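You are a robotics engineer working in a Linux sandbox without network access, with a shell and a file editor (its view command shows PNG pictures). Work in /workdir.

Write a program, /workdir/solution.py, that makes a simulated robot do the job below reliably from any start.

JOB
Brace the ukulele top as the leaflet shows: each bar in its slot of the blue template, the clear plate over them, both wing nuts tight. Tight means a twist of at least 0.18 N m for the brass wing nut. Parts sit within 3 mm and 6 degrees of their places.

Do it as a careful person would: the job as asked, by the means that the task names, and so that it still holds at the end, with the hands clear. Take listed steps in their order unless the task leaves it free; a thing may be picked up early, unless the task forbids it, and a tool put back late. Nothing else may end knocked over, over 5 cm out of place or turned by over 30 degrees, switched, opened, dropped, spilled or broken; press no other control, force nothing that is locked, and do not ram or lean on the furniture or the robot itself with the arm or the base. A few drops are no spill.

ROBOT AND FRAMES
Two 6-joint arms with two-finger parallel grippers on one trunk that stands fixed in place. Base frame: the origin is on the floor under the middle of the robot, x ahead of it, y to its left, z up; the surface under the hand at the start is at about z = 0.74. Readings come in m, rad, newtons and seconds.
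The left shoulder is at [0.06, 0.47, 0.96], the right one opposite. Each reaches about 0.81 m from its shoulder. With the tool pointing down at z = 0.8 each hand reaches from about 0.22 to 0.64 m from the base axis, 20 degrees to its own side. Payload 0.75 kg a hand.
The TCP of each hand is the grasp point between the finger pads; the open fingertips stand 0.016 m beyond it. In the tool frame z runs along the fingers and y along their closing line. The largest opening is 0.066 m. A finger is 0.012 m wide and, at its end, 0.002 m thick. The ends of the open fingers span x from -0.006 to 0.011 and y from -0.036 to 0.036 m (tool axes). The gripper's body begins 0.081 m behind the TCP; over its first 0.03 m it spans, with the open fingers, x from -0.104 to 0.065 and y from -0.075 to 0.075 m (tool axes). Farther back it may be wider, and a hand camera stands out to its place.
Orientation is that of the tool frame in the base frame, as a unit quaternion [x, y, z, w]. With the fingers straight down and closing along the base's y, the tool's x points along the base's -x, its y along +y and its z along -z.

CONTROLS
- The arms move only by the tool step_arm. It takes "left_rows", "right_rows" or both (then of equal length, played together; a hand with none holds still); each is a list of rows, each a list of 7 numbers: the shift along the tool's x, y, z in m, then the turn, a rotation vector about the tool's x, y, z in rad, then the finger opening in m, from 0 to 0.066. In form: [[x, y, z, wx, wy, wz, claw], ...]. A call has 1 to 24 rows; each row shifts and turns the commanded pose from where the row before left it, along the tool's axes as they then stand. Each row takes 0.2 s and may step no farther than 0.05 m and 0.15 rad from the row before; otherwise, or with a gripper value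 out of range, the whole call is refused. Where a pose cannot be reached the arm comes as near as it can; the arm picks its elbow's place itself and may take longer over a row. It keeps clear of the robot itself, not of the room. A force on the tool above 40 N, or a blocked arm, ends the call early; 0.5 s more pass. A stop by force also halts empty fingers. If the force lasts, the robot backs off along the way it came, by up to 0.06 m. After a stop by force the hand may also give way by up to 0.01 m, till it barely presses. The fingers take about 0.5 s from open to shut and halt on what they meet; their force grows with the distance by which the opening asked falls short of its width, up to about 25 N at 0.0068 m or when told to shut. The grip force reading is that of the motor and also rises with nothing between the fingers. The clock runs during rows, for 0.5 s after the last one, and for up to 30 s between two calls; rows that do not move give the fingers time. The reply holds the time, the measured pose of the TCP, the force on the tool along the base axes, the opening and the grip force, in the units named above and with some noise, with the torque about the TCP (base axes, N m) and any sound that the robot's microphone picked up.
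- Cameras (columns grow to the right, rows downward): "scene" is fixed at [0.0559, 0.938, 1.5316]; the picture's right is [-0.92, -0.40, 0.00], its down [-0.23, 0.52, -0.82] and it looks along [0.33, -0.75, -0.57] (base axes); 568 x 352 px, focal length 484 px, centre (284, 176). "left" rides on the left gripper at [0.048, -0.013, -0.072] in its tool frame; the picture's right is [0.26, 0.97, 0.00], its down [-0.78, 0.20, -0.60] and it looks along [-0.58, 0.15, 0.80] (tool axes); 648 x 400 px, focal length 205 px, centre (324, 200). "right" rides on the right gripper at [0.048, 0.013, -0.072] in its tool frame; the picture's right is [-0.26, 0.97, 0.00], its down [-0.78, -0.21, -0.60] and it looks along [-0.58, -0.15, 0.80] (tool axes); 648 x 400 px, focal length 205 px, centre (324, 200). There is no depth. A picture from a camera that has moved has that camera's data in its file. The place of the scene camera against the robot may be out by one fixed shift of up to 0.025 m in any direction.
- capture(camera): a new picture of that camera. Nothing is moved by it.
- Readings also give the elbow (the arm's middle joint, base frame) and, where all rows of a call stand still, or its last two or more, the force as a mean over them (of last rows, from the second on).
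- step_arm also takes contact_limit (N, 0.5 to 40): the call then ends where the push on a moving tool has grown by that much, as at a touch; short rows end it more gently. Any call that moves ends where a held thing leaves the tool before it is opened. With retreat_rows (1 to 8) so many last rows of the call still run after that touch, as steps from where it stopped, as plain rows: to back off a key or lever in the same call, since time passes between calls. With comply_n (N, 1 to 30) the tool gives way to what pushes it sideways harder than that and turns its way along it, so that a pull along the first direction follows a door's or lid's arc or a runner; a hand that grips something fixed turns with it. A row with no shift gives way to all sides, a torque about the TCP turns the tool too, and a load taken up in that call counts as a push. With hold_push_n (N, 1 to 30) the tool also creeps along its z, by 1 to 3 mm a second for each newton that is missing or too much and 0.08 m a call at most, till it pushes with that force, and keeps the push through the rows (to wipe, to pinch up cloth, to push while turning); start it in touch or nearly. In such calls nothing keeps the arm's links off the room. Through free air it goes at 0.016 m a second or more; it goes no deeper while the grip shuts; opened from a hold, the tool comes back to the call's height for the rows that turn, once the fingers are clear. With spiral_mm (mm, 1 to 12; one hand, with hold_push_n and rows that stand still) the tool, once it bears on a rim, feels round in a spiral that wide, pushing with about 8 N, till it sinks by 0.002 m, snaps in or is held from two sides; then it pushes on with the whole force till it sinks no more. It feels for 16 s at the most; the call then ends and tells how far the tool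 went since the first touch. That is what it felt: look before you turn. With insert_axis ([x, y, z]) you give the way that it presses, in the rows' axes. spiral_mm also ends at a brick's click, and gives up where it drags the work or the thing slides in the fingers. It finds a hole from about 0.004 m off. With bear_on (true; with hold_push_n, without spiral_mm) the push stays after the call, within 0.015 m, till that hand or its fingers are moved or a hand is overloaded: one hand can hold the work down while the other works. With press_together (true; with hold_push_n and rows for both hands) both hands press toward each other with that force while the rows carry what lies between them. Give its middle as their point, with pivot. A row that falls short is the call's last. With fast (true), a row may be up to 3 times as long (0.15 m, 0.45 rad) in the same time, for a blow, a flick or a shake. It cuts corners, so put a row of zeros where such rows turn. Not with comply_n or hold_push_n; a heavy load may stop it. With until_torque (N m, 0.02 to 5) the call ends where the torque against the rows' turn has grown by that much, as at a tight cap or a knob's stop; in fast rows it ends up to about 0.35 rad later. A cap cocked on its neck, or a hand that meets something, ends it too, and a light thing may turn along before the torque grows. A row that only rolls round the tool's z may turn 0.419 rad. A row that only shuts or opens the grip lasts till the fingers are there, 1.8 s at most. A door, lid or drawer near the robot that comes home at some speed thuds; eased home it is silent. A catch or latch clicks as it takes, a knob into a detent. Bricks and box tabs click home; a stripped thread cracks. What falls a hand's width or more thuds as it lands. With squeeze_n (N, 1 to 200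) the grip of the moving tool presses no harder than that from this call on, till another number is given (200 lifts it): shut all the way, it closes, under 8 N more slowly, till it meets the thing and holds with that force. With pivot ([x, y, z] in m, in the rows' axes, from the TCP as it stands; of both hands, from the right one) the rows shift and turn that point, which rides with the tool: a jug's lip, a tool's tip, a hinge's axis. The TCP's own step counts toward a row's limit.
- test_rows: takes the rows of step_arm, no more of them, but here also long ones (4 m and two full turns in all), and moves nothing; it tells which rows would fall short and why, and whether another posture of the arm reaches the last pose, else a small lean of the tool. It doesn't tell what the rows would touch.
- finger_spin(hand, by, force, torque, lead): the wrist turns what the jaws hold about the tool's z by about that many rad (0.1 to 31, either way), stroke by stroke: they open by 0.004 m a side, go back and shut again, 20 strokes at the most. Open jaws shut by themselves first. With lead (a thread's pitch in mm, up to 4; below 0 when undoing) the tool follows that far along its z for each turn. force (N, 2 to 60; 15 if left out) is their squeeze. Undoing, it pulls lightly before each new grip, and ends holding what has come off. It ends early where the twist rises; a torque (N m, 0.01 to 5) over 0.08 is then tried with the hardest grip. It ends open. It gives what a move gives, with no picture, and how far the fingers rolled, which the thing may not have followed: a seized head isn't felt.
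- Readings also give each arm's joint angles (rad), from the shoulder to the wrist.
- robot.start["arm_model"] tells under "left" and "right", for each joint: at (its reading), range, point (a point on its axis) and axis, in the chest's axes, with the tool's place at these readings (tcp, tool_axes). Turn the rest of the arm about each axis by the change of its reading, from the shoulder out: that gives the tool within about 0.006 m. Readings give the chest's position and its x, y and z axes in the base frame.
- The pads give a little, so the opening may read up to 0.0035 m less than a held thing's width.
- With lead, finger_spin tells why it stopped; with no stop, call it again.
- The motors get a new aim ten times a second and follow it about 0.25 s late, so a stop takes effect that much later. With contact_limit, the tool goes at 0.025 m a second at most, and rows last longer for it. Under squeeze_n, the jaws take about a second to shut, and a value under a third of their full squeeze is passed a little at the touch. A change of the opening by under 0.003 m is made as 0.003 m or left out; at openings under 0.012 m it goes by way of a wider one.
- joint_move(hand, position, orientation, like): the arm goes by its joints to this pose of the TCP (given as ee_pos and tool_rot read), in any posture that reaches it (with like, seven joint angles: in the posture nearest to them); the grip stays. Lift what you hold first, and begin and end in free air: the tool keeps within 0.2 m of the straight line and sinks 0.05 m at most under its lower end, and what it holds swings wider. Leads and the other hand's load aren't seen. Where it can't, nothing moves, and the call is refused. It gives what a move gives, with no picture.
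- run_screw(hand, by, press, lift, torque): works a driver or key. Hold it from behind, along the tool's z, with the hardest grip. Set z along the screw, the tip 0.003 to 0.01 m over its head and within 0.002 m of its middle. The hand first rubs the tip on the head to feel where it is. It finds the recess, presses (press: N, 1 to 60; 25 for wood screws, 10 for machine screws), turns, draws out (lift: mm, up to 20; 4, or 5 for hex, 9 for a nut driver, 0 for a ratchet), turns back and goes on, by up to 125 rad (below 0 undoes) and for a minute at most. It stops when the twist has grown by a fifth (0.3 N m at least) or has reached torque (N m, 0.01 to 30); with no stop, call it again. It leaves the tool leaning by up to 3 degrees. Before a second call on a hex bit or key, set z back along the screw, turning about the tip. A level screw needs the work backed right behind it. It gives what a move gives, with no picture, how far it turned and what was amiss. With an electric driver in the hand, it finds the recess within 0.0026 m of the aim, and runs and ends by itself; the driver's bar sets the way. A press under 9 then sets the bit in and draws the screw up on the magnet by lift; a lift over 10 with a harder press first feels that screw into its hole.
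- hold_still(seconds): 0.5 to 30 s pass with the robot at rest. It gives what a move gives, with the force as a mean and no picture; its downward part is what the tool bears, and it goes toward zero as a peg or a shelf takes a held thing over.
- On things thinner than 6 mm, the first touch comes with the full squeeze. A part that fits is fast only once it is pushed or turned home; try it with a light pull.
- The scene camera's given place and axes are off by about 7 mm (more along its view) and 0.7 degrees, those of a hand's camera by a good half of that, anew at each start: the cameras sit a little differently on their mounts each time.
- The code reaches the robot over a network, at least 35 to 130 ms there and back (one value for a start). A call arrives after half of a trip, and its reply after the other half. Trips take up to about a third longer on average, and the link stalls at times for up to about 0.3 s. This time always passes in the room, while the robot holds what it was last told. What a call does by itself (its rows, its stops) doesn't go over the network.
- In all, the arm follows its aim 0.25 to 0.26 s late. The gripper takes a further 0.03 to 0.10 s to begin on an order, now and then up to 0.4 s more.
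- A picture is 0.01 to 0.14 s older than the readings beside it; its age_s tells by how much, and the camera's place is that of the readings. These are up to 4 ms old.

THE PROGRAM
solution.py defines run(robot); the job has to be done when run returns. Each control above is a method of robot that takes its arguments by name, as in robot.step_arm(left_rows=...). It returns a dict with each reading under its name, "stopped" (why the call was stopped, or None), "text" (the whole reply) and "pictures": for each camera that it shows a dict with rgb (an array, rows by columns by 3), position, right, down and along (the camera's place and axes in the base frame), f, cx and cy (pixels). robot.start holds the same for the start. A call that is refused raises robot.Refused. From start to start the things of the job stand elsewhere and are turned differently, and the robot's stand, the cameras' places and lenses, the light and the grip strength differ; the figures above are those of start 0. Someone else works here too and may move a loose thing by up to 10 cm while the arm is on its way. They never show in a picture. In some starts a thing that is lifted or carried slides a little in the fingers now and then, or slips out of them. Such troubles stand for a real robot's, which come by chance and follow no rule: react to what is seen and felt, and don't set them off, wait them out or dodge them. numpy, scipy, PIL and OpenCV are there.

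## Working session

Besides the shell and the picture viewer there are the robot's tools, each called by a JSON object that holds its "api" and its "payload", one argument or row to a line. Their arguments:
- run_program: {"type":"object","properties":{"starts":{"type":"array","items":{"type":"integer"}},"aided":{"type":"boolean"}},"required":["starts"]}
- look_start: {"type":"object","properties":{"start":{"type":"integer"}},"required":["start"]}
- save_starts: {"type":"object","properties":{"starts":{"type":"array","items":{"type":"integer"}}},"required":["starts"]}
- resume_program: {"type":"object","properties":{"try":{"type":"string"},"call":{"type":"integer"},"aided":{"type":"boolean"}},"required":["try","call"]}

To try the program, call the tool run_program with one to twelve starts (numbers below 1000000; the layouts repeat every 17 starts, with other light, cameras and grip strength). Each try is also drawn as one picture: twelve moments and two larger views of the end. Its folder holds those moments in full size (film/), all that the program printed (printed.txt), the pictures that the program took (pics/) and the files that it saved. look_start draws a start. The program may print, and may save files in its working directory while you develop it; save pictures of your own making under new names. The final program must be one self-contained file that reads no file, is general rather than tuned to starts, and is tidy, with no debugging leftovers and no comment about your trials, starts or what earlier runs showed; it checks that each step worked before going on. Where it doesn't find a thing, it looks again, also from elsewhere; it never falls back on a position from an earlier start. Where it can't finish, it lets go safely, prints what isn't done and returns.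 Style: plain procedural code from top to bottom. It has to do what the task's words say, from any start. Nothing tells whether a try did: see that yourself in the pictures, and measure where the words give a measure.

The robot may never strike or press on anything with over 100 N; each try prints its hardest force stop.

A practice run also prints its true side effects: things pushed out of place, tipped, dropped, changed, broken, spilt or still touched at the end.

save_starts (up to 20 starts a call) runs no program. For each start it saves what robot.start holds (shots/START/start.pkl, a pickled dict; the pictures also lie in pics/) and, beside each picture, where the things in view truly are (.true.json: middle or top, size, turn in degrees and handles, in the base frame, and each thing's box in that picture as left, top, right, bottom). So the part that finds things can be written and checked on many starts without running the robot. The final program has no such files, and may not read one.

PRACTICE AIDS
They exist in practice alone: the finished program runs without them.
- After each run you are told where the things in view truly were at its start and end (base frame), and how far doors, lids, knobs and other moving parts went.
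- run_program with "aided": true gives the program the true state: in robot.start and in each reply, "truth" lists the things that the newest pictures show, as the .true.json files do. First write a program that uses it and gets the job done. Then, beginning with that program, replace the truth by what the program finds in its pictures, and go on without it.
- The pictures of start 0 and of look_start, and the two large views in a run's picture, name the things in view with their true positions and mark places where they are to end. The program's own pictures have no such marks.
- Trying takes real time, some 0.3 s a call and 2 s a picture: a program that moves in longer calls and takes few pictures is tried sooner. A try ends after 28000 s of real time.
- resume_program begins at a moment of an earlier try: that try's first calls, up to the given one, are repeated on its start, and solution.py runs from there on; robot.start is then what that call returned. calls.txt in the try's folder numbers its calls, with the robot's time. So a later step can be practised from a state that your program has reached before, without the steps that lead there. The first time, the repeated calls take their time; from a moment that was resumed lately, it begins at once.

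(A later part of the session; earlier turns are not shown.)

{"api": "run_program", "payload": {
  "starts": [34,35,36,37,39,40,41,43,46,47,48,50],
  "aided": true
}}

```text
start 34: the simulator could not run this start; take another

start 35: the simulator could not run this start; take another

start 36: the program ran to its end; ended at 3733 s after 1498 calls; force stops 0; side effects: none; picture: runs/017_start36/film.png
truly, at the start (base frame, m): long cross bar middle [0.454, 0.329, 0.753], turned -89.0 degrees; short cross bar middle [0.63, 0.304, 0.753], turned 83.0 degrees; long brace middle [0.555, 0.361, 0.753], turned -179.0 degrees; long brace middle [0.569, 0.397, 0.743], turned -4.0 degrees; long brace middle [0.488, 0.323, 0.753], turned -90.0 degrees; short brace middle [0.365, 0.376, 0.753], turned -54.0 degrees; short brace middle [0.403, 0.342, 0.753], turned 85.0 degrees; clear clamping plate middle [0.638, 0.085, 0.76], turned -90.0 degrees; brass wing nut middle [0.64, -0.134, 0.755], turned 95.0 degrees; brass wing nut middle [0.412, -0.13, 0.755], turned -48.0 degrees; bracing jig middle [0.463, 0.085, 0.777], turned -90.0 degrees; fret wax bottle middle [0.433, 0.425, 0.766], turned -90.0 degrees; fretboard oil bottle middle [0.508, 0.425, 0.78], turned -90.0 degrees; green job board middle [0.523, 0.115, 0.743], turned -90.0 degrees; string cleaner bottle middle [0.578, 0.425, 0.782], turned -90.0 degrees; black foam pad middle [0.574, 0.671, 0.851]
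truly, at the end (base frame, m): long cross bar middle [0.461, -0.006, 0.776], turned 179.0 degrees; short cross bar middle [0.462, 0.068, 0.776], turned 179.0 degrees; long brace middle [0.464, 0.131, 0.776], turned -91.0 degrees; long brace middle [0.511, 0.161, 0.778], turned -110.0 degrees; long brace middle [0.433, 0.13, 0.776], turned 99.0 degrees; short brace middle [0.438, 0.192, 0.776], turned 19.0 degrees; short brace middle [0.492, 0.191, 0.776], turned 159.0 degrees; clear clamping plate middle [0.463, 0.086, 0.798], turned -92.0 degrees; brass wing nut middle [0.46, -0.06, 0.798], turned 149.0 degrees; brass wing nut middle [0.466, 0.232, 0.804], turned 78.0 degrees; fret wax bottle middle [0.433, 0.425, 0.766], turned -90.0 degrees; fretboard oil bottle middle [0.508, 0.425, 0.78], turned -90.0 degrees; wooden care kit middle [0.498, -0.3, 0.755], turned -90.0 degrees; string cleaner bottle middle [0.578, 0.425, 0.782], turned -90.0 degrees; black foam pad middle [0.574, 0.671, 0.851]; guitar polish bottle middle [0.653, 0.425, 0.79], turned -90.0 degrees
slot 1: the short cross bar did not drop into its slot
slot 2: the long brace did not drop into its slot
slot 2: the long brace did not drop into its slot
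slot 2: the long brace did not drop into its slot
slot 2: the long brace did not drop into its slot
FAILED slot 2
slot 3: the long brace did not drop into its slot
slot 3: the long brace did not drop into its slot
slot 3: the long brace did not drop into its slot
slot 3: the long brace did not drop into its slot
FAILED slot 3
slot 4: the long brace did not drop into its slot
slot 6: the short brace did not drop into its slot
slot 6: the short brace did not drop into its slot
slot 6: the short brace did not drop into its slot
slot 6: the short brace did not drop into its slot
FAILED slot 6
check: the left arm stopped: stopped in row 5 (left hand): the arm was blocked; the commanded pose is now the measured one
check: the long brace is not where it was seen
check: the long brace did not drop into its slot
check: the long brace did not drop into its slot
FAILED check
left nut: the wing nut has not come down on the plate
left nut: the wing nut has not come down on the plate
left nut: the wing nut has not come down on the plate
left nut: the wing nut has not come down on the plate
FAILED left nut

start 37: the program ran to its end; ended at 1226 s after 591 calls; force stops 0; side effects: none; picture: runs/017_start37/film.png
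truly, at the start (base frame, m): long cross bar middle [0.477, 0.391, 0.753], turned -118.0 degrees; short cross bar middle [0.205, 0.449, 0.751], turned -95.0 degrees; long brace middle [0.428, 0.373, 0.753], turned -90.0 degrees; long brace middle [0.383, 0.373, 0.753], turned -90.0 degrees; long brace middle [0.338, 0.373, 0.753], turned -90.0 degrees; short brace middle [0.222, 0.323, 0.753], turned 179.0 degrees; short brace middle [0.308, 0.371, 0.753], turned 89.0 degrees; clear clamping plate middle [0.488, 0.135, 0.76], turned -90.0 degrees; brass wing nut middle [0.466, -0.06, 0.755], turned -11.0 degrees; brass wing nut middle [0.313, -0.085, 0.755], turned -93.0 degrees; bracing jig middle [0.313, 0.135, 0.777], turned -90.0 degrees; green job board middle [0.373, 0.165, 0.743], turned -90.0 degrees; fretboard oil bottle middle [0.358, 0.475, 0.78], turned -90.0 degrees; string cleaner bottle middle [0.428, 0.475, 0.782], turned -90.0 degrees; fret wax bottle middle [0.283, 0.475, 0.766], turned -90.0 degrees; guitar polish bottle middle [0.503, 0.475, 0.79], turned -90.0 degrees
truly, at the end (base frame, m): long cross bar middle [0.308, 0.041, 0.776], turned -2.0 degrees; short cross bar middle [0.204, 0.449, 0.751], turned -96.0 degrees; long brace middle [0.342, 0.176, 0.776], turned -102.0 degrees; long brace middle [0.312, 0.177, 0.776], turned -92.0 degrees; long brace middle [0.281, 0.177, 0.776], turned -82.0 degrees; short brace middle [0.287, 0.24, 0.776], turned -162.0 degrees; short brace middle [0.34, 0.239, 0.776], turned 158.0 degrees; clear clamping plate middle [0.309, 0.132, 0.803], turned 88.0 degrees; brass wing nut middle [0.223, 0.015, 0.776], turned -91.0 degrees; brass wing nut middle [0.306, -0.012, 0.795], turned 8.0 degrees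; fretboard oil bottle middle [0.358, 0.475, 0.78], turned -90.0 degrees; fret wax bottle middle [0.283, 0.475, 0.766], turned -90.0 degrees; string cleaner bottle middle [0.428, 0.475, 0.782], turned -90.0 degrees; guitar polish bottle middle [0.503, 0.475, 0.79], turned -90.0 degrees; wooden care kit middle [0.348, -0.25, 0.755], turned -90.0 degrees; black foam pad middle [0.424, 0.721, 0.851]
slot 1: the left arm stopped: out of reach
slot 1: the left arm stopped: out of reach
slot 1: the left arm stopped: out of reach
slot 1: the left arm stopped: out of reach
FAILED slot 1
check: the left arm stopped: out of reach
check: the left arm stopped: out of reach
check: the left arm stopped: out of reach
check: the left arm stopped: out of reach
FAILED check
right nut: the fingers missed the wing nut's hub
left nut: the left arm stopped: out of reach
left nut: the left arm stopped: out of reach
left nut: the left arm stopped: out of reach
left nut: the left arm stopped: out of reach
FAILED left nut

start 39: the program ran to its end; ended at 1703 s after 862 calls; force stops 0; side effects: br nut1 is still touched; picture: runs/017_start39/film.png
truly, at the start (base frame, m): long cross bar middle [0.618, 0.223, 0.753], turned -90.0 degrees; short cross bar middle [0.436, 0.214, 0.753], turned 86.0 degrees; long brace middle [0.547, 0.219, 0.753], turned 28.0 degrees; long brace middle [0.483, 0.223, 0.753], turned -90.0 degrees; long brace middle [0.392, 0.241, 0.753], turned 109.0 degrees; short brace middle [0.308, 0.294, 0.751], turned 75.0 degrees; short brace middle [0.288, -0.021, 0.746], turned -83.0 degrees; clear clamping plate middle [0.588, -0.015, 0.76], turned -90.0 degrees; brass wing nut middle [0.343, -0.213, 0.755], turned -33.0 degrees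; brass wing nut middle [0.47, -0.277, 0.746], turned -179.0 degrees; fret wax bottle middle [0.383, 0.325, 0.766], turned -90.0 degrees; fretboard oil bottle middle [0.458, 0.325, 0.78], turned -90.0 degrees; string cleaner bottle middle [0.528, 0.325, 0.782], turned -90.0 degrees; bracing jig middle [0.413, -0.015, 0.777], turned -90.0 degrees; green job board middle [0.473, 0.015, 0.743], turned -90.0 degrees; guitar polish bottle middle [0.603, 0.325, 0.79], turned -90.0 degrees
truly, at the end (base frame, m): long cross bar middle [0.412, -0.108, 0.776], turned 179.0 degrees; short cross bar middle [0.413, -0.035, 0.776], turned 0.0 degrees; long brace middle [0.414, 0.028, 0.776], turned -90.0 degrees; long brace middle [0.382, 0.028, 0.776], turned 100.0 degrees; long brace middle [0.445, 0.026, 0.776], turned -101.0 degrees; short brace middle [0.387, 0.09, 0.776], turned 20.0 degrees; short brace middle [0.44, 0.09, 0.776], turned -21.0 degrees; clear clamping plate middle [0.414, -0.017, 0.803], turned -90.0 degrees; brass wing nut middle [0.412, -0.162, 0.795], turned 98.0 degrees; brass wing nut middle [0.329, -0.212, 0.801], turned -88.0 degrees; bracing jig middle [0.413, -0.016, 0.777], turned -90.0 degrees; wooden care kit middle [0.448, -0.4, 0.755], turned -90.0 degrees; green job board middle [0.474, 0.015, 0.743], turned -90.0 degrees; fret wax bottle middle [0.383, 0.325, 0.766], turned -90.0 degrees; fretboard oil bottle middle [0.458, 0.325, 0.78], turned -90.0 degrees; black foam pad middle [0.524, 0.571, 0.851]
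slot 4: the long brace did not drop into its slot
slot 4: the long brace did not drop into its slot
slot 4: the long brace did not drop into its slot
slot 4: the long brace did not drop into its slot
FAILED slot 4
slot 5: the short brace did not drop into its slot
slot 5: the short brace did not drop into its slot
right nut: the fingers missed the wing nut's hub
right nut: the right arm stopped: out of reach
left nut: the right arm stopped: out of reach
left nut: the right arm stopped: out of reach
left nut: the right arm stopped: out of reach
left nut: the right arm stopped: out of reach
FAILED left nut
), opening, rest=1)
    ~~~~~~^^^^^^^^^^^^^^^^^^^^^^^^^^^^^^^^^^^^^^^^^^^^^^^^^^^^^^^^^^^^^^^^^^^^^^^^^^^^^^^^^^^^^^^^^^^^^^
  File "solution.py", line 229, in follow
    return play(hand, aims, opening, rest, **options)
  File "solution.py", line 217, in play
    raise Setback(f"the {hand} arm stopped: {reply['stopped'] or 'out of reach'}")
<run_path>.Setback: the right arm stopped: out of reach

start 40: the program ran to its end; ended at 1000 s after 456 calls; force stops 0; side effects: none; picture: runs/017_start40/film.png
truly, at the start (base frame, m): long cross bar middle [0.518, 0.273, 0.753], turned -90.0 degrees; short cross bar middle [0.473, 0.273, 0.753], turned -90.0 degrees; long brace middle [0.456, 0.34, 0.747], turned 180.0 degrees; long brace middle [0.383, 0.273, 0.753], turned -90.0 degrees; long brace middle [0.295, 0.317, 0.753], turned 173.0 degrees; short brace middle [0.221, 0.249, 0.753], turned -108.0 degrees; short brace middle [0.442, 0.233, 0.753], turned -86.0 degrees; clear clamping plate middle [0.488, 0.035, 0.76], turned -90.0 degrees; brass wing nut middle [0.299, -0.226, 0.746], turned -176.0 degrees; brass wing nut middle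 [0.246, -0.188, 0.755], turned 54.0 degrees; bracing jig middle [0.313, 0.035, 0.777], turned -90.0 degrees; green job board middle [0.373, 0.065, 0.743], turned -90.0 degrees; fretboard oil bottle middle [0.358, 0.375, 0.78], turned -90.0 degrees; black foam pad middle [0.424, 0.621, 0.851]; string cleaner bottle middle [0.428, 0.375, 0.782], turned -90.0 degrees; fret wax bottle middle [0.283, 0.375, 0.766], turned -90.0 degrees
truly, at the end (base frame, m): long cross bar middle [0.314, -0.058, 0.776], turned 180.0 degrees; short cross bar middle [0.314, 0.017, 0.776], turned 180.0 degrees; long brace middle [0.457, 0.341, 0.746], turned 180.0 degrees; long brace middle [0.313, 0.078, 0.776], turned -90.0 degrees; long brace middle [0.345, 0.077, 0.776], turned 80.0 degrees; short brace middle [0.221, 0.249, 0.753], turned -108.0 degrees; short brace middle [0.34, 0.141, 0.776], turned -20.0 degrees; clear clamping plate middle [0.313, 0.034, 0.795], turned -90.0 degrees; brass wing nut middle [0.299, -0.226, 0.746], turned -176.0 degrees; brass wing nut middle [0.246, -0.188, 0.755], turned 54.0 degrees; fret wax bottle middle [0.283, 0.375, 0.766], turned -90.0 degrees; fretboard oil bottle middle [0.358, 0.375, 0.78], turned -90.0 degrees; string cleaner bottle middle [0.428, 0.375, 0.782], turned -90.0 degrees; black foam pad middle [0.424, 0.621, 0.851]; wooden care kit middle [0.348, -0.35, 0.755], turned -90.0 degrees; guitar polish bottle middle [0.503, 0.375, 0.79], turned -90.0 degrees
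slot 4: the right arm stopped: out of reach
slot 4: the right arm stopped: out of reach
slot 4: the right arm stopped: out of reach
slot 4: the right arm stopped: out of reach
FAILED slot 4
slot 6: the left arm stopped: out of reach
slot 6: the left arm stopped: out of reach
slot 6: the left arm stopped: out of reach
slot 6: the left arm stopped: out of reach
FAILED slot 6
check: the right arm stopped: out of reach
check: the right arm stopped: out of reach
check: the right arm stopped: out of reach
check: the right arm stopped: out of reach
FAILED check
plate: the plate does not lie flat on the bars
right nut: the right arm stopped: out of reach
right nut: the right arm stopped: out of reach
right nut: the right arm stopped: out of reach
right nut: the right arm stopped: out of reach
FAILED right nut
left nut: the right arm stopped: out of reach
left nut: the right arm stopped: out of reach
left nut: the right arm stopped: out of reach
left nut: the right arm stopped: out of reach
FAILED left nut

start 41: the program ran to its end; ended at 2352 s after 1209 calls; force stops 0; side effects: none; picture: runs/017_start41/film.png
truly, at the start (base frame, m): long cross bar middle [0.618, 0.223, 0.753], turned -90.0 degrees; short cross bar middle [0.409, 0.223, 0.753], turned 162.0 degrees; long brace middle [0.528, 0.223, 0.753], turned -90.0 degrees; long brace middle [0.474, 0.234, 0.753], turned 88.0 degrees; long brace middle [0.281, 0.237, 0.746], turned 105.0 degrees; short brace middle [0.379, 0.17, 0.753], turned 11.0 degrees; short brace middle [0.411, 0.263, 0.753], turned -173.0 degrees; clear clamping plate middle [0.588, -0.015, 0.76], turned -90.0 degrees; brass wing nut middle [0.427, -0.214, 0.755], turned 43.0 degrees; brass wing nut middle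 [0.582, -0.247, 0.755], turned -74.0 degrees; bracing jig middle [0.413, -0.015, 0.777], turned -90.0 degrees; green job board middle [0.473, 0.015, 0.743], turned -90.0 degrees; fretboard oil bottle middle [0.458, 0.325, 0.78], turned -90.0 degrees; fret wax bottle middle [0.383, 0.325, 0.766], turned -90.0 degrees; string cleaner bottle middle [0.528, 0.325, 0.782], turned -90.0 degrees; guitar polish bottle middle [0.603, 0.325, 0.79], turned -90.0 degrees
truly, at the end (base frame, m): long cross bar middle [0.411, -0.104, 0.776], turned 179.0 degrees; short cross bar middle [0.413, -0.03, 0.776], turned -2.0 degrees; long brace middle [0.445, 0.029, 0.776], turned -102.0 degrees; long brace middle [0.415, 0.03, 0.776], turned -91.0 degrees; long brace middle [0.384, 0.03, 0.776], turned -81.0 degrees; short brace middle [0.385, 0.086, 0.778], turned 23.0 degrees; short brace middle [0.442, 0.087, 0.778], turned 161.0 degrees; clear clamping plate middle [0.571, 0.106, 0.76], turned -90.0 degrees; brass wing nut middle [0.417, 0.133, 0.798], turned 179.0 degrees; brass wing nut middle [0.41, -0.159, 0.799], turned 134.0 degrees; fret wax bottle middle [0.383, 0.325, 0.766], turned -90.0 degrees; fretboard oil bottle middle [0.458, 0.325, 0.78], turned -90.0 degrees; black foam pad middle [0.524, 0.571, 0.851]; wooden care kit middle [0.448, -0.4, 0.755], turned -90.0 degrees; string cleaner bottle middle [0.528, 0.325, 0.782], turned -90.0 degrees; guitar polish bottle middle [0.603, 0.325, 0.79], turned -90.0 degrees
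slot 3: the long brace did not drop into its slot
slot 5: the short brace did not drop into its slot
check: the long brace did not drop into its slot
plate: the plate does not lie flat on the bars
plate: the plate does not go over the stud
plate: the plate does not lie flat on the bars
plate: the plate does not go over the stud
FAILED plate

start 43: the program did not end by itself; ended at 156 s after 65 calls; force stops 0; side effects: none; picture: runs/017_start43/film.png
truly, at the start (base frame, m): long cross bar middle [0.668, 0.323, 0.753], turned -90.0 degrees; short cross bar middle [0.623, 0.323, 0.753], turned -90.0 degrees; long brace middle [0.578, 0.323, 0.753], turned -90.0 degrees; long brace middle [0.533, 0.323, 0.753], turned -90.0 degrees; long brace middle [0.471, 0.339, 0.753], turned 89.0 degrees; short brace middle [0.342, 0.367, 0.75], turned 52.0 degrees; short brace middle [0.339, 0.283, 0.746], turned -92.0 degrees; clear clamping plate middle [0.638, 0.085, 0.76], turned -90.0 degrees; brass wing nut middle [0.639, -0.174, 0.746], turned 180.0 degrees; brass wing nut middle [0.431, -0.144, 0.755], turned 136.0 degrees; bracing jig middle [0.463, 0.085, 0.777], turned -90.0 degrees; fret wax bottle middle [0.433, 0.425, 0.766], turned -90.0 degrees; fretboard oil bottle middle [0.508, 0.425, 0.78], turned -90.0 degrees; green job board middle [0.523, 0.115, 0.743], turned -90.0 degrees; string cleaner bottle middle [0.578, 0.425, 0.782], turned -90.0 degrees; guitar polish bottle middle [0.653, 0.425, 0.79], turned -90.0 degrees
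truly, at the end (base frame, m): long cross bar middle [0.668, 0.323, 0.753], turned -90.0 degrees; short cross bar middle [0.623, 0.323, 0.753], turned -90.0 degrees; long brace middle [0.578, 0.323, 0.753], turned -90.0 degrees; long brace middle [0.533, 0.323, 0.753], turned -90.0 degrees; long brace middle [0.471, 0.339, 0.753], turned 89.0 degrees; short brace middle [0.342, 0.367, 0.75], turned 52.0 degrees; short brace middle [0.339, 0.283, 0.746], turned -92.0 degrees; clear clamping plate middle [0.638, 0.085, 0.76], turned -90.0 degrees; brass wing nut middle [0.639, -0.174, 0.746], turned 180.0 degrees; brass wing nut middle [0.431, -0.144, 0.755], turned 136.0 degrees; fret wax bottle middle [0.433, 0.425, 0.766], turned -90.0 degrees; fretboard oil bottle middle [0.508, 0.425, 0.78], turned -90.0 degrees; string cleaner bottle middle [0.578, 0.425, 0.782], turned -90.0 degrees; bracing jig middle [0.463, 0.085, 0.777], turned -90.0 degrees; green job board middle [0.523, 0.115, 0.743], turned -90.0 degrees; guitar polish bottle middle [0.653, 0.425, 0.79], turned -90.0 degrees

start 46: the program ran to its end; ended at 1361 s after 718 calls; force stops 0; side effects: none; picture: runs/017_start46/film.png
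truly, at the start (base frame, m): long cross bar middle [0.568, 0.323, 0.753], turned -90.0 degrees; short cross bar middle [0.523, 0.323, 0.753], turned -90.0 degrees; long brace middle [0.488, 0.305, 0.753], turned 76.0 degrees; long brace middle [0.433, 0.323, 0.753], turned -90.0 degrees; long brace middle [0.288, 0.317, 0.753], turned 75.0 degrees; short brace middle [0.367, 0.321, 0.753], turned -168.0 degrees; short brace middle [0.411, 0.34, 0.753], turned -92.0 degrees; clear clamping plate middle [0.538, 0.085, 0.76], turned -90.0 degrees; brass wing nut middle [0.516, -0.153, 0.755], turned -4.0 degrees; brass wing nut middle [0.408, -0.13, 0.755], turned 28.0 degrees; bracing jig middle [0.363, 0.085, 0.777], turned -90.0 degrees; fretboard oil bottle middle [0.408, 0.425, 0.78], turned -90.0 degrees; string cleaner bottle middle [0.478, 0.425, 0.782], turned -90.0 degrees; fret wax bottle middle [0.333, 0.425, 0.766], turned -90.0 degrees; green job board middle [0.423, 0.115, 0.743], turned -90.0 degrees; guitar polish bottle middle [0.553, 0.425, 0.79], turned -90.0 degrees
truly, at the end (base frame, m): long cross bar middle [0.361, -0.007, 0.776], turned -1.0 degrees; short cross bar middle [0.361, 0.066, 0.776], turned 179.0 degrees; long brace middle [0.394, 0.126, 0.776], turned 79.0 degrees; long brace middle [0.363, 0.129, 0.776], turned -91.0 degrees; long brace middle [0.333, 0.127, 0.776], turned 99.0 degrees; short brace middle [0.336, 0.191, 0.776], turned 19.0 degrees; clear clamping plate middle [0.363, 0.083, 0.803], turned -91.0 degrees; brass wing nut middle [0.36, -0.062, 0.795], turned -83.0 degrees; brass wing nut middle [0.44, 0.344, 0.755], turned 179.0 degrees; fret wax bottle middle [0.333, 0.425, 0.766], turned -90.0 degrees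; fretboard oil bottle middle [0.408, 0.425, 0.78], turned -90.0 degrees; string cleaner bottle middle [0.478, 0.425, 0.782], turned -90.0 degrees; wooden care kit middle [0.398, -0.3, 0.755], turned -90.0 degrees; black foam pad middle [0.474, 0.671, 0.851]; guitar polish bottle middle [0.553, 0.425, 0.79], turned -90.0 degrees; bracing jig middle [0.362, 0.084, 0.777], turned -91.0 degrees
slot 1: the short cross bar is not where it was seen
right nut: the fingers missed the wing nut's hub
left nut: the wing nut does not go over the stud
left nut: the wing nut does not go over the stud
left nut: the wing nut does not go over the stud
left nut: there is no place to stand the wing nut
FAILED left nut

start 47: the simulator could not run this start; take another

start 48: the program ran to its end; ended at 1497 s after 811 calls; force stops 0; side effects: none; picture: runs/017_start48/film.png
truly, at the start (base frame, m): long cross bar middle [0.618, 0.323, 0.753], turned -90.0 degrees; short cross bar middle [0.573, 0.323, 0.753], turned -90.0 degrees; long brace middle [0.528, 0.323, 0.753], turned -90.0 degrees; long brace middle [0.483, 0.323, 0.753], turned -90.0 degrees; long brace middle [0.438, 0.323, 0.753], turned -90.0 degrees; short brace middle [0.393, 0.364, 0.753], turned 166.0 degrees; short brace middle [0.297, 0.364, 0.751], turned -161.0 degrees; clear clamping plate middle [0.588, 0.085, 0.76], turned -90.0 degrees; brass wing nut middle [0.614, -0.17, 0.747], turned -174.0 degrees; brass wing nut middle [0.336, -0.15, 0.755], turned -21.0 degrees; bracing jig middle [0.413, 0.085, 0.777], turned -90.0 degrees; green job board middle [0.473, 0.115, 0.743], turned -90.0 degrees; fretboard oil bottle middle [0.458, 0.425, 0.78], turned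 -90.0 degrees; fret wax bottle middle [0.383, 0.425, 0.766], turned -90.0 degrees; string cleaner bottle middle [0.528, 0.425, 0.782], turned -90.0 degrees; guitar polish bottle middle [0.603, 0.425, 0.79], turned -90.0 degrees
truly, at the end (base frame, m): long cross bar middle [0.414, -0.006, 0.776], turned -1.0 degrees; short cross bar middle [0.414, 0.068, 0.776], turned -1.0 degrees; long brace middle [0.445, 0.128, 0.776], turned 80.0 degrees; long brace middle [0.383, 0.129, 0.776], turned 100.0 degrees; long brace middle [0.415, 0.13, 0.776], turned -91.0 degrees; short brace middle [0.442, 0.192, 0.776], turned 160.0 degrees; short brace middle [0.387, 0.192, 0.776], turned -160.0 degrees; clear clamping plate middle [0.414, 0.085, 0.803], turned -91.0 degrees; brass wing nut middle [0.453, 0.306, 0.755], turned 89.0 degrees; brass wing nut middle [0.412, -0.06, 0.795], turned 9.0 degrees; fret wax bottle middle [0.383, 0.425, 0.766], turned -90.0 degrees; fretboard oil bottle middle [0.458, 0.425, 0.78], turned -90.0 degrees; string cleaner bottle middle [0.528, 0.425, 0.782], turned -90.0 degrees; black foam pad middle [0.524, 0.671, 0.851]; wooden care kit middle [0.448, -0.3, 0.755], turned -90.0 degrees; guitar polish bottle middle [0.603, 0.425, 0.79], turned -90.0 degrees
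right nut: the fingers missed the wing nut's hub
right nut: the fingers missed the wing nut's hub
left nut: the wing nut does not go over the stud
left nut: the wing nut does not go over the stud
left nut: the wing nut does not go over the stud
left nut: the wing nut does not go over the stud
FAILED left nut

start 50: the program ran to its end; ended at 2271 s after 1001 calls; force stops 0; side effects: none; picture: runs/017_start50/film.png
truly, at the start (base frame, m): long cross bar middle [0.668, 0.323, 0.753], turned -90.0 degrees; short cross bar middle [0.623, 0.323, 0.753], turned -90.0 degrees; long brace middle [0.578, 0.323, 0.753], turned -90.0 degrees; long brace middle [0.556, 0.346, 0.753], turned -92.0 degrees; long brace middle [0.488, 0.323, 0.753], turned -90.0 degrees; short brace middle [0.389, 0.366, 0.753], turned 134.0 degrees; short brace middle [0.351, 0.325, 0.752], turned 166.0 degrees; clear clamping plate middle [0.638, 0.085, 0.76], turned -90.0 degrees; brass wing nut middle [0.602, -0.169, 0.747], turned -176.0 degrees; brass wing nut middle [0.384, -0.149, 0.755], turned -73.0 degrees; fret wax bottle middle [0.433, 0.425, 0.766], turned -90.0 degrees; bracing jig middle [0.463, 0.085, 0.777], turned -90.0 degrees; fretboard oil bottle middle [0.508, 0.425, 0.78], turned -90.0 degrees; green job board middle [0.523, 0.115, 0.743], turned -90.0 degrees; string cleaner bottle middle [0.578, 0.425, 0.782], turned -90.0 degrees; wooden care kit middle [0.498, -0.3, 0.755], turned -90.0 degrees
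truly, at the end (base frame, m): long cross bar middle [0.473, -0.006, 0.776], turned -179.0 degrees; short cross bar middle [0.47, 0.068, 0.776], turned 2.0 degrees; long brace middle [0.468, 0.13, 0.776], turned 91.0 degrees; long brace middle [0.5, 0.129, 0.776], turned -99.0 degrees; long brace middle [0.437, 0.127, 0.776], turned 101.0 degrees; short brace middle [0.494, 0.192, 0.776], turned 161.0 degrees; clear clamping plate middle [0.469, 0.084, 0.803], turned -88.0 degrees; brass wing nut middle [0.388, -0.114, 0.755], turned -131.0 degrees; brass wing nut middle [0.473, -0.06, 0.795], turned 10.0 degrees; fretboard oil bottle middle [0.508, 0.425, 0.78], turned -90.0 degrees; string cleaner bottle middle [0.578, 0.425, 0.782], turned -90.0 degrees; wooden care kit middle [0.498, -0.3, 0.755], turned -90.0 degrees; black foam pad middle [0.574, 0.671, 0.851]; guitar polish bottle middle [0.653, 0.425, 0.79], turned -90.0 degrees
slot 4: the long brace did not drop into its slot
slot 5: the short brace did not drop into its slot
slot 6: the fingers missed the short brace
slot 6: the fingers missed the short brace
slot 6: the fingers missed the short brace
slot 6: the fingers missed the short brace
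FAILED slot 6
check: the fingers missed the short brace
check: the fingers missed the short brace
check: the short brace is not where it was seen
check: the short brace is not where it was seen
FAILED check
right nut: the fingers missed the wing nut's hub
right nut: the fingers missed the wing nut's hub
left nut: there is no place to stand the wing nut
left nut: there is no place to stand the wing nut
left nut: there is no place to stand the wing nut
left nut: there is no place to stand the wing nut
FAILED left nut
```

```bash
cd /workdir; ls runs | tail -12; ls runs/017_start43; cat runs/017_start43/printed.txt | tail -5; tail -3 runs/017_start43/log.txt | cut -c1-200; tail -n1 -q runs/017_*/log.txt | cut -c1-200; grep -h "TEXT" runs/017_*/log.txt | sed 's/^\[[^]]*\] //' | sed 's/[0-9.-]\+/N/g' | cut -c1-260 | sort | uniq -c | sort -rn | head -20
```

```text
017_start34
017_start35
017_start36
017_start37
017_start39
017_start40
017_start41
017_start43
017_start46
017_start47
017_start48
017_start50
calls.txt
film
film.png
log.txt
pics
printed.txt
solution.py
[65 156s] candidate short cross bar (72.0,239.6,14.1 y90.2 p0.1 r4.6) 0.377
[65 156s] candidate short cross bar (118.1,234.8,10.8 y90.2 p1.5 r-4.5) 0.429
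[65 156s] candidate short cross bar (162.2,237.6,13.1 y90.2 p0.2 r-1.1) 0.936
[64 144s] candidate short cross bar (161.5,238.1,12.3 y89.8 p-0.5 r-1.7) 0.909
[65 153s] candidate long brace (-4.9,276.5,11.7 y8.9 p-1.9 r1.3) 0.155
[1498 3733s] real time 6406.95 cpu 756.548
[591 1226s] real time 2378.414 cpu 220.481
[862 1703s] real time 3115.539 cpu 301.683
[456 1000s] real time 2081.505 cpu 210.801
[1209 2352s] real time 4249.354 cpu 433.442
[65 156s] candidate short cross bar (162.2,237.6,13.1 y90.2 p0.2 r-1.1) 0.936
[718 1361s] real time 2717.58 cpu 241.905
[67 163s] candidate plate (61.7,-19.9,44.7 y93.9 p3.5 r-0.4) 0.228
[811 1497s] real time 3004.475 cpu 232.785
[1001 2271s] real time 3914.963 cpu 544.355
    554 TEXT step_arm stops so far: N
     21 TEXT step_arm right hand out of reach, approached as far as the arm can: row N (row N: the arm would meet the robot's body; short by N m and N rad)
     16 TEXT step_arm left hand out of reach, approached as far as the arm can: row N (row N: the arm would meet the robot's body; short by N m and N rad)
      7 TEXT step_arm stopped in row N (right hand): the torque grew by the amount asked; the commanded pose is now the measured one
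      4 TEXT step_arm stops so far: N | stopped in row N (left hand): the torque grew by the amount asked; the commanded pose is now the measured one
      2 TEXT step_arm the left forearm leant on something, up to N N
      1 TEXT step_arm the left forearm leant on something, up to N N | stops so far: N | stopped in row N (left hand): the arm was blocked; the commanded pose is now the measured one
      1 TEXT step_arm the left forearm leant on something, up to N N | stops so far: N
      1 TEXT step_arm stops so far: N | stopped in row N (right hand): the torque grew by the amount asked; the commanded pose is now the measured one
      1 TEXT step_arm stopped in row N (left hand): the torque grew by the amount asked; the commanded pose is now the measured one
      1 TEXT step_arm right hand out of reach, approached as far as the arm can: row N (row N: the arm can't take that pose from this posture; short by N m and N rad)
```

```bash
cd /workdir && grep -v -E "calib|candidate" runs/017_start48/log.txt | cut -c1-190 | head -110
```

```text
[0 0s] STEP ready
[2 0s] jig 343 (414.7,78.5,744.9 y2.2 p-2.0 r-1.3)
[65 154s] STEP slot 0
[69 192s] study long cross bar (206.2,238.1,11.8 y90.0 p-0.2 r-2.4) 0.869 (205,238,13 y-90 T0)
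[69 192s] plan long cross bar 1.792 left (-1.4,1.8,14.8 y-0.9 p-6.9 r172.9) 26.517 8.5
[71 199s] refine long cross bar (205.4,238.5,13.9 y90.0 p-0.2 r-1.1) 0.845 [-0.84  0.43  0.45] (205,238,13 y-90 T0)
[76 206s] gap long cross bar 7.8 [0.45 0.14 1.49] [-3.5  0.4  2.4]
[80 210s] grip long cross bar 0.873 [-0.   -0.06 -0.37 -8.63  4.55 -5.7 ] (207.3,238.3,58.1 y90.4 p-0.0 r-8.9) (207,237,58 y-90 T8)
[80 210s] held long cross bar 0.39
[82 215s] grip long cross bar 0.878 [ 0.    0.1   0.03  6.06 -6.57  4.21] (-2.7,-108.3,55.2 y179.5 p0.0 r0.1) (-3,-108,56 y0 T1)
[82 215s] aim (-0.4,0.3,-0.4 y0.2 p-0.2 r0.1) (0,0,37 y-90 T0)
[85 220s]   above [-1.24 -0.02  5.46] (-1.6,0.0,13.1 y-0.1 p-6.9 r-179.9)
[93 237s] seated? 0 0.887 [0.69 0.97 0.26] [0.62 0.74] (0,-93,36 y0 T0) (-0.1,-92.1,36.4 y0.3 p0.0 r0.0)
[93 237s] MARK bar seated
[93 237s] STEP slot 1
[98 249s] study short cross bar (161.0,238.3,12.0 y90.0 p-0.1 r-0.1) 0.865 (160,238,13 y-90 T0)
[98 249s] plan short cross bar 1.098 left (3.4,0.0,14.0 y180.0 p0.0 r180.0) 25.0 8.5
[100 256s] refine short cross bar (160.0,239.0,13.6 y90.2 p-0.0 r-1.1) 0.975 [-0.99  0.79  0.07] (160,238,13 y-90 T0)
[104 263s] gap short cross bar 7.8 [ 0.15 -0.18  0.19] [ 1.1 -0.8  2.5]
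[108 267s] grip short cross bar 0.861 [ 0.04  0.26  0.53 -9.55 -5.37 -5.08] (160.8,238.9,53.9 y90.5 p0.3 r-0.6) (161,238,54 y-90 T0)
[108 267s] held short cross bar 0.064
[111 276s] grip short cross bar 0.88 [ 0.18 -0.2   0.08 13.87  7.33  6.14] (0.0,-34.6,58.8 y-179.5 p-0.8 r-0.7) (0,-35,60 y1 T0)
[111 276s] aim (0.4,0.3,-0.0 y0.1 p0.3 r0.3) (0,0,37 y-90 T0)
[114 281s]   above [-0.65  0.28  6.78] (3.8,-0.1,14.4 y-179.9 p-0.1 r179.8)
[122 299s] seated? 1 0.818 [0.28 0.19 0.68] [0.91 0.6 ] (1,-19,36 y0 T0) (-0.0,-18.3,36.4 y0.1 p0.0 r0.0)
[122 299s] MARK bar seated
[122 299s] STEP slot 2
[126 307s] study long brace (24.6,238.5,13.4 y90.1 p0.1 r-0.2) 0.953 (25,238,13 y-90 T0)
[126 307s] plan long brace 0.978 left (-3.4,0.0,14.0 y-0.0 p0.0 r-180.0) 23.0 8.5
[128 314s] refine long brace (25.0,238.4,13.1 y90.1 p-0.5 r-0.3) 0.899 [ 0.36 -0.09 -0.36] (25,238,13 y-90 T0)
[132 321s] gap long brace 5.9 [ 0.27 -1.29  1.64] [-0.3  0.8  3.9]
[135 324s] grip long brace 0.93 [ 0.49 -0.02 -0.28 12.13  8.    2.23] (25.8,238.2,55.1 y90.2 p-0.1 r0.5) (27,238,55 y-90 T0)
[135 324s] held long brace 0.023
[137 326s] grip long brace 0.908 [-0.02 -0.03 -0.08  2.73  7.63  0.37] (-17.0,43.8,57.7 y90.1 p0.6 r0.1) (-17,44,58 y-90 T1)
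[137 326s] aim (-0.0,0.5,0.2 y0.1 p-0.1 r-0.1) (0,0,37 y-90 T0)
[140 332s]   above [-0.9   0.23  6.22] (-2.4,0.1,12.0 y0.1 p-0.7 r179.1)
[148 347s] seated? 2 0.811 [0.03 0.23 0.1 ] [0.7  0.46] (1,44,36 y-90 T0) (-0.0,43.8,36.4 y90.2 p0.0 r0.0)
[148 347s] MARK bar seated
[148 347s] STEP slot 3
[152 354s] study long brace (114.9,238.3,14.3 y90.0 p0.0 r-1.4) 0.949 (115,238,13 y-90 T0)
[152 354s] plan long brace 1.006 left (3.4,0.0,14.0 y180.0 p0.0 r180.0) 23.0 8.5
[154 361s] refine long brace (114.1,238.8,13.1 y90.2 p0.9 r3.7) 0.913 [-0.77  0.43 -0.44] (115,238,13 y-90 T0)
[159 368s] gap long brace 5.9 [-0.03 -1.81  1.77] [-0.4  0.5  1.4]
[163 371s] grip long brace 0.864 [ 0.15  0.03 -0.37 12.07  3.11  5.05] (115.6,236.7,56.0 y90.0 p0.6 r2.7) (116,236,57 y-90 T4)
[163 371s] held long brace 0.047
[166 378s] grip long brace 0.94 [ 0.08 -0.06 -0.43  7.85  5.49 -1.32] (46.6,43.7,59.2 y-99.6 p-0.6 r-0.2) (47,43,60 y81 T1)
[166 378s] aim (-0.1,0.5,-0.1 y0.1 p0.2 r0.2) (0,0,37 y-90 T0)
[169 383s]   above [-0.43 -1.01  5.35] (5.3,-0.2,11.5 y-179.8 p-0.6 r178.9)
[177 400s] seated? 3 0.851 [0.25 0.34 0.31] [0.77 0.5 ] (31,43,36 y80 T0) (30.9,42.5,36.4 y80.2 p0.0 r0.0)
[177 400s] MARK bar seated
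[177 400s] STEP slot 4
[181 408s] study long brace (69.8,238.6,13.7 y90.1 p-0.0 r-0.7) 0.95 (70,238,13 y-90 T0)
[181 408s] plan long brace 0.971 left (3.4,0.0,14.0 y180.0 p0.0 r180.0) 23.0 8.5
[183 417s] refine long brace (68.8,238.9,12.4 y90.3 p0.7 r3.9) 0.86 [-1.01  0.28 -1.12] (70,238,13 y-90 T0)
[187 424s] gap long brace 5.9 [ 0.22 -0.93  0.03] [-1.3  0.   6.7]
[190 427s] grip long brace 0.924 [ 0.25  0.09 -0.41 24.24  1.58  3.3 ] (69.3,238.7,52.7 y90.0 p0.7 r2.5) (70,238,53 y-90 T4)
[190 427s] held long brace 0.019
[193 434s] grip long brace 0.878 [ 0.09  0.05 -0.23 11.94  0.96 -0.75] (-15.2,46.6,60.1 y-79.6 p-0.0 r-0.5) (-15,46,61 y101 T1)
[193 434s] aim (0.0,0.5,-0.1 y0.3 p0.0 r-0.1) (0,0,37 y-90 T0)
[195 437s]   above [ 0.62 -0.4   4.59] (4.7,-0.6,13.3 y-179.9 p-0.4 r177.9)
[203 453s] seated? 4 0.913 [0.41 0.45 0.31] [0.68 0.57] (-31,43,36 y100 T0) (-30.5,42.7,36.4 y100.0 p0.0 r0.0)
[203 453s] MARK bar seated
[203 453s] STEP slot 5
[207 463s] study short brace (-20.4,279.5,13.9 y166.0 p0.0 r-1.3) 0.836 (-20,279,13 y166 T0)
[207 463s] plan short brace 0.988 left (-3.4,0.0,14.0 y-0.0 p0.0 r-180.0) 23.0 8.5
[209 469s] refine short brace (-19.1,279.5,11.6 y165.3 p0.3 r0.0) 0.863 [ 1.29 -0.01 -1.95] (-20,279,13 y166 T0)
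[213 476s] gap short brace 5.9 [-0.99 -1.18  0.47] [-0.2 -0.6  2.1]
[217 480s] grip short brace 0.826 [ 1.36  0.33 -0.53 36.58  1.58 -1.97] (-17.9,280.1,54.4 y165.5 p-0.2 r2.1) (-18,279,56 y166 T0)
[217 480s] held short brace 0.028
[219 483s] grip short brace 0.848 [-0.08  0.    0.1   0.2   3.88  3.66] (21.1,91.8,58.5 y160.2 p0.0 r-0.1) (21,91,60 y160 T2)
[219 483s] aim (-0.1,0.3,0.4 y-0.0 p-0.5 r-0.3) (0,0,37 y-90 T0)
[224 492s]   above [-1.38 -0.6   6.04] (-5.3,0.8,13.1 y0.1 p-0.3 r177.9)
[232 508s] seated? 5 0.802 [0.86 0.45 0.54] [0.42 0.65] (27,105,36 y161 T0) (26.1,105.3,36.4 y-19.7 p0.0 r0.0)
[232 508s] MARK bar seated
[232 508s] STEP slot 6
[236 518s] study short brace (-117.5,279.3,10.0 y18.2 p12.3 r-2.9) 0.785 (-117,279,11 y-161 T14)
[236 518s] plan short brace 1.397 left (7.2,0.0,13.9 y180.0 p14.0 r180.0) 23.0 8.5
[238 525s] refine short brace (-117.5,279.7,10.5 y18.5 p12.6 r-2.9) 0.724 [-0.07  0.47  0.53] (-117,279,11 y-161 T14)
[242 532s] gap short brace 5.9 [-0.85  0.32  0.46] [ 2.6 -1.2  2.6]
[246 536s] grip short brace 0.794 [ 0.15  0.    0.21  7.44 -1.53 -2.62] (-114.6,279.2,52.6 y19.0 p13.1 r-3.6) (-114,279,54 y-161 T15)
[246 536s] held short brace 0.111
[248 540s]   slid? 0.434 [   3.05   -0.19   -3.64  -18.61 -453.63   17.85]
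[248 540s] grip short brace 0.426 [ 0.23  0.06 -0.05  8.44  0.89  7.83] (-34.3,120.6,59.4 y20.3 p0.5 r-0.2) (-34,120,60 y-160 T1)
[248 540s] aim (-0.6,-0.2,0.2 y0.3 p0.4 r-0.3) (0,0,37 y-90 T0)
[250 544s]   above [-1.2   0.11  6.84] (8.2,-0.3,13.3 y-179.7 p14.1 r179.0)
[258 560s] seated? 6 0.903 [0.87 0.66 0.75] [0.57 0.47] (-27,105,36 y-160 T0) (-27.1,105.3,36.4 y20.0 p0.0 r0.0)
[258 560s] MARK bar seated
[258 560s] STEP check
[266 575s] seated? 0 0.901 [0.31 0.28 0.52] [0.9  0.63] (0,-93,36 y0 T0) (0.1,-92.6,36.4 y-0.1 p0.0 r0.0)
[266 575s] seated? 1 0.865 [0.4  0.25 0.59] [0.62 0.84] (1,-19,36 y0 T0) (0.2,-18.6,36.4 y-0.1 p0.0 r0.0)
[266 575s] seated? 2 0.843 [0.51 0.89 1.86] [0.48 0.45 0.69] (1,44,36 y-90 T0) (0.3,42.9,36.4 y89.9 p0.0 r0.0)
[266 575s] seated? 3 0.876 [0.92 0.73 1.04] [0.51 0.49 0.54 0.61] (31,42,36 y80 T0) (31.2,41.8,36.4 y79.9 p0.0 r0.0)
[266 575s] seated? 4 0.936 [0.66 0.62 0.69] [0.52 0.49] (-31,42,36 y100 T0) (-30.6,41.9,36.4 y99.9 p0.0 r0.0)
[266 575s] seated? 5 0.834 [0.23 0.59 2.11] [0.58 0.56] (27,105,36 y161 T0) (27.4,105.2,36.4 y-20.1 p0.0 r0.0)
[266 575s] seated? 6 0.914 [0.56 0.68 1.84] [0.7  0.53] (-27,105,36 y-160 T0) (-26.6,105.3,36.4 y19.9 p0.0 r0.0)
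[266 575s] MARK bars checked
[266 575s] STEP plate
[270 581s] study plate (174.6,-1.1,26.1 y90.1 p0.1 r0.1) 0.846 (175,0,20 y-90 T0)
[270 581s] plan plate 2.129 left (10.5,1.1,8.8 y176.3 p27.8 r-172.1) 38.045 15.0
[273 589s] refine plate (175.4,-1.2,24.5 y90.0 p1.5 r-0.5) 0.773 [ 0.78 -0.02 -1.59] (175,0,20 y-90 T0)
[277 596s] gap plate 20.6 [-1.17  1.35 -1.42] [-9.3  6.5  4.9]
[281 601s] grip plate 0.891 [  2.12   0.06   0.69 -32.34  -4.39  -4.69] (176.5,-1.0,61.9 y89.5 p2.5 r-5.6) (177,2,58 y-91 T5)
[281 601s] held plate 0.434
[284 609s]   slid? 0.601 [12.8   0.18  7.73  4.27  1.59  1.27]
[284 609s] grip plate 0.539 [-1.6  -0.06 -0.54 -5.48  5.1  -4.88] (0.3,3.7,99.4 y90.0 p-0.3 r0.4) (0,5,96 y-90 T3)
[284 609s] aim (0.0,-0.2,-0.8 y0.2 p-0.2 r-0.0) (0,0,37 y-90 T0)
[284 609s] MARK aimed
[287 614s]   down 3.5 [-0.46  0.63 -0.27] [-1.1 -0.1  0.9] 0.136
[288 615s]   down 2.3 [-0.83  0.69 -0.02] [-1.1  0.1 -0.4] -0.106
[289 616s]   down 1.1 [-0.71  0.76  0.11] [ 0.7  0.3 -0.5] -0.088
```

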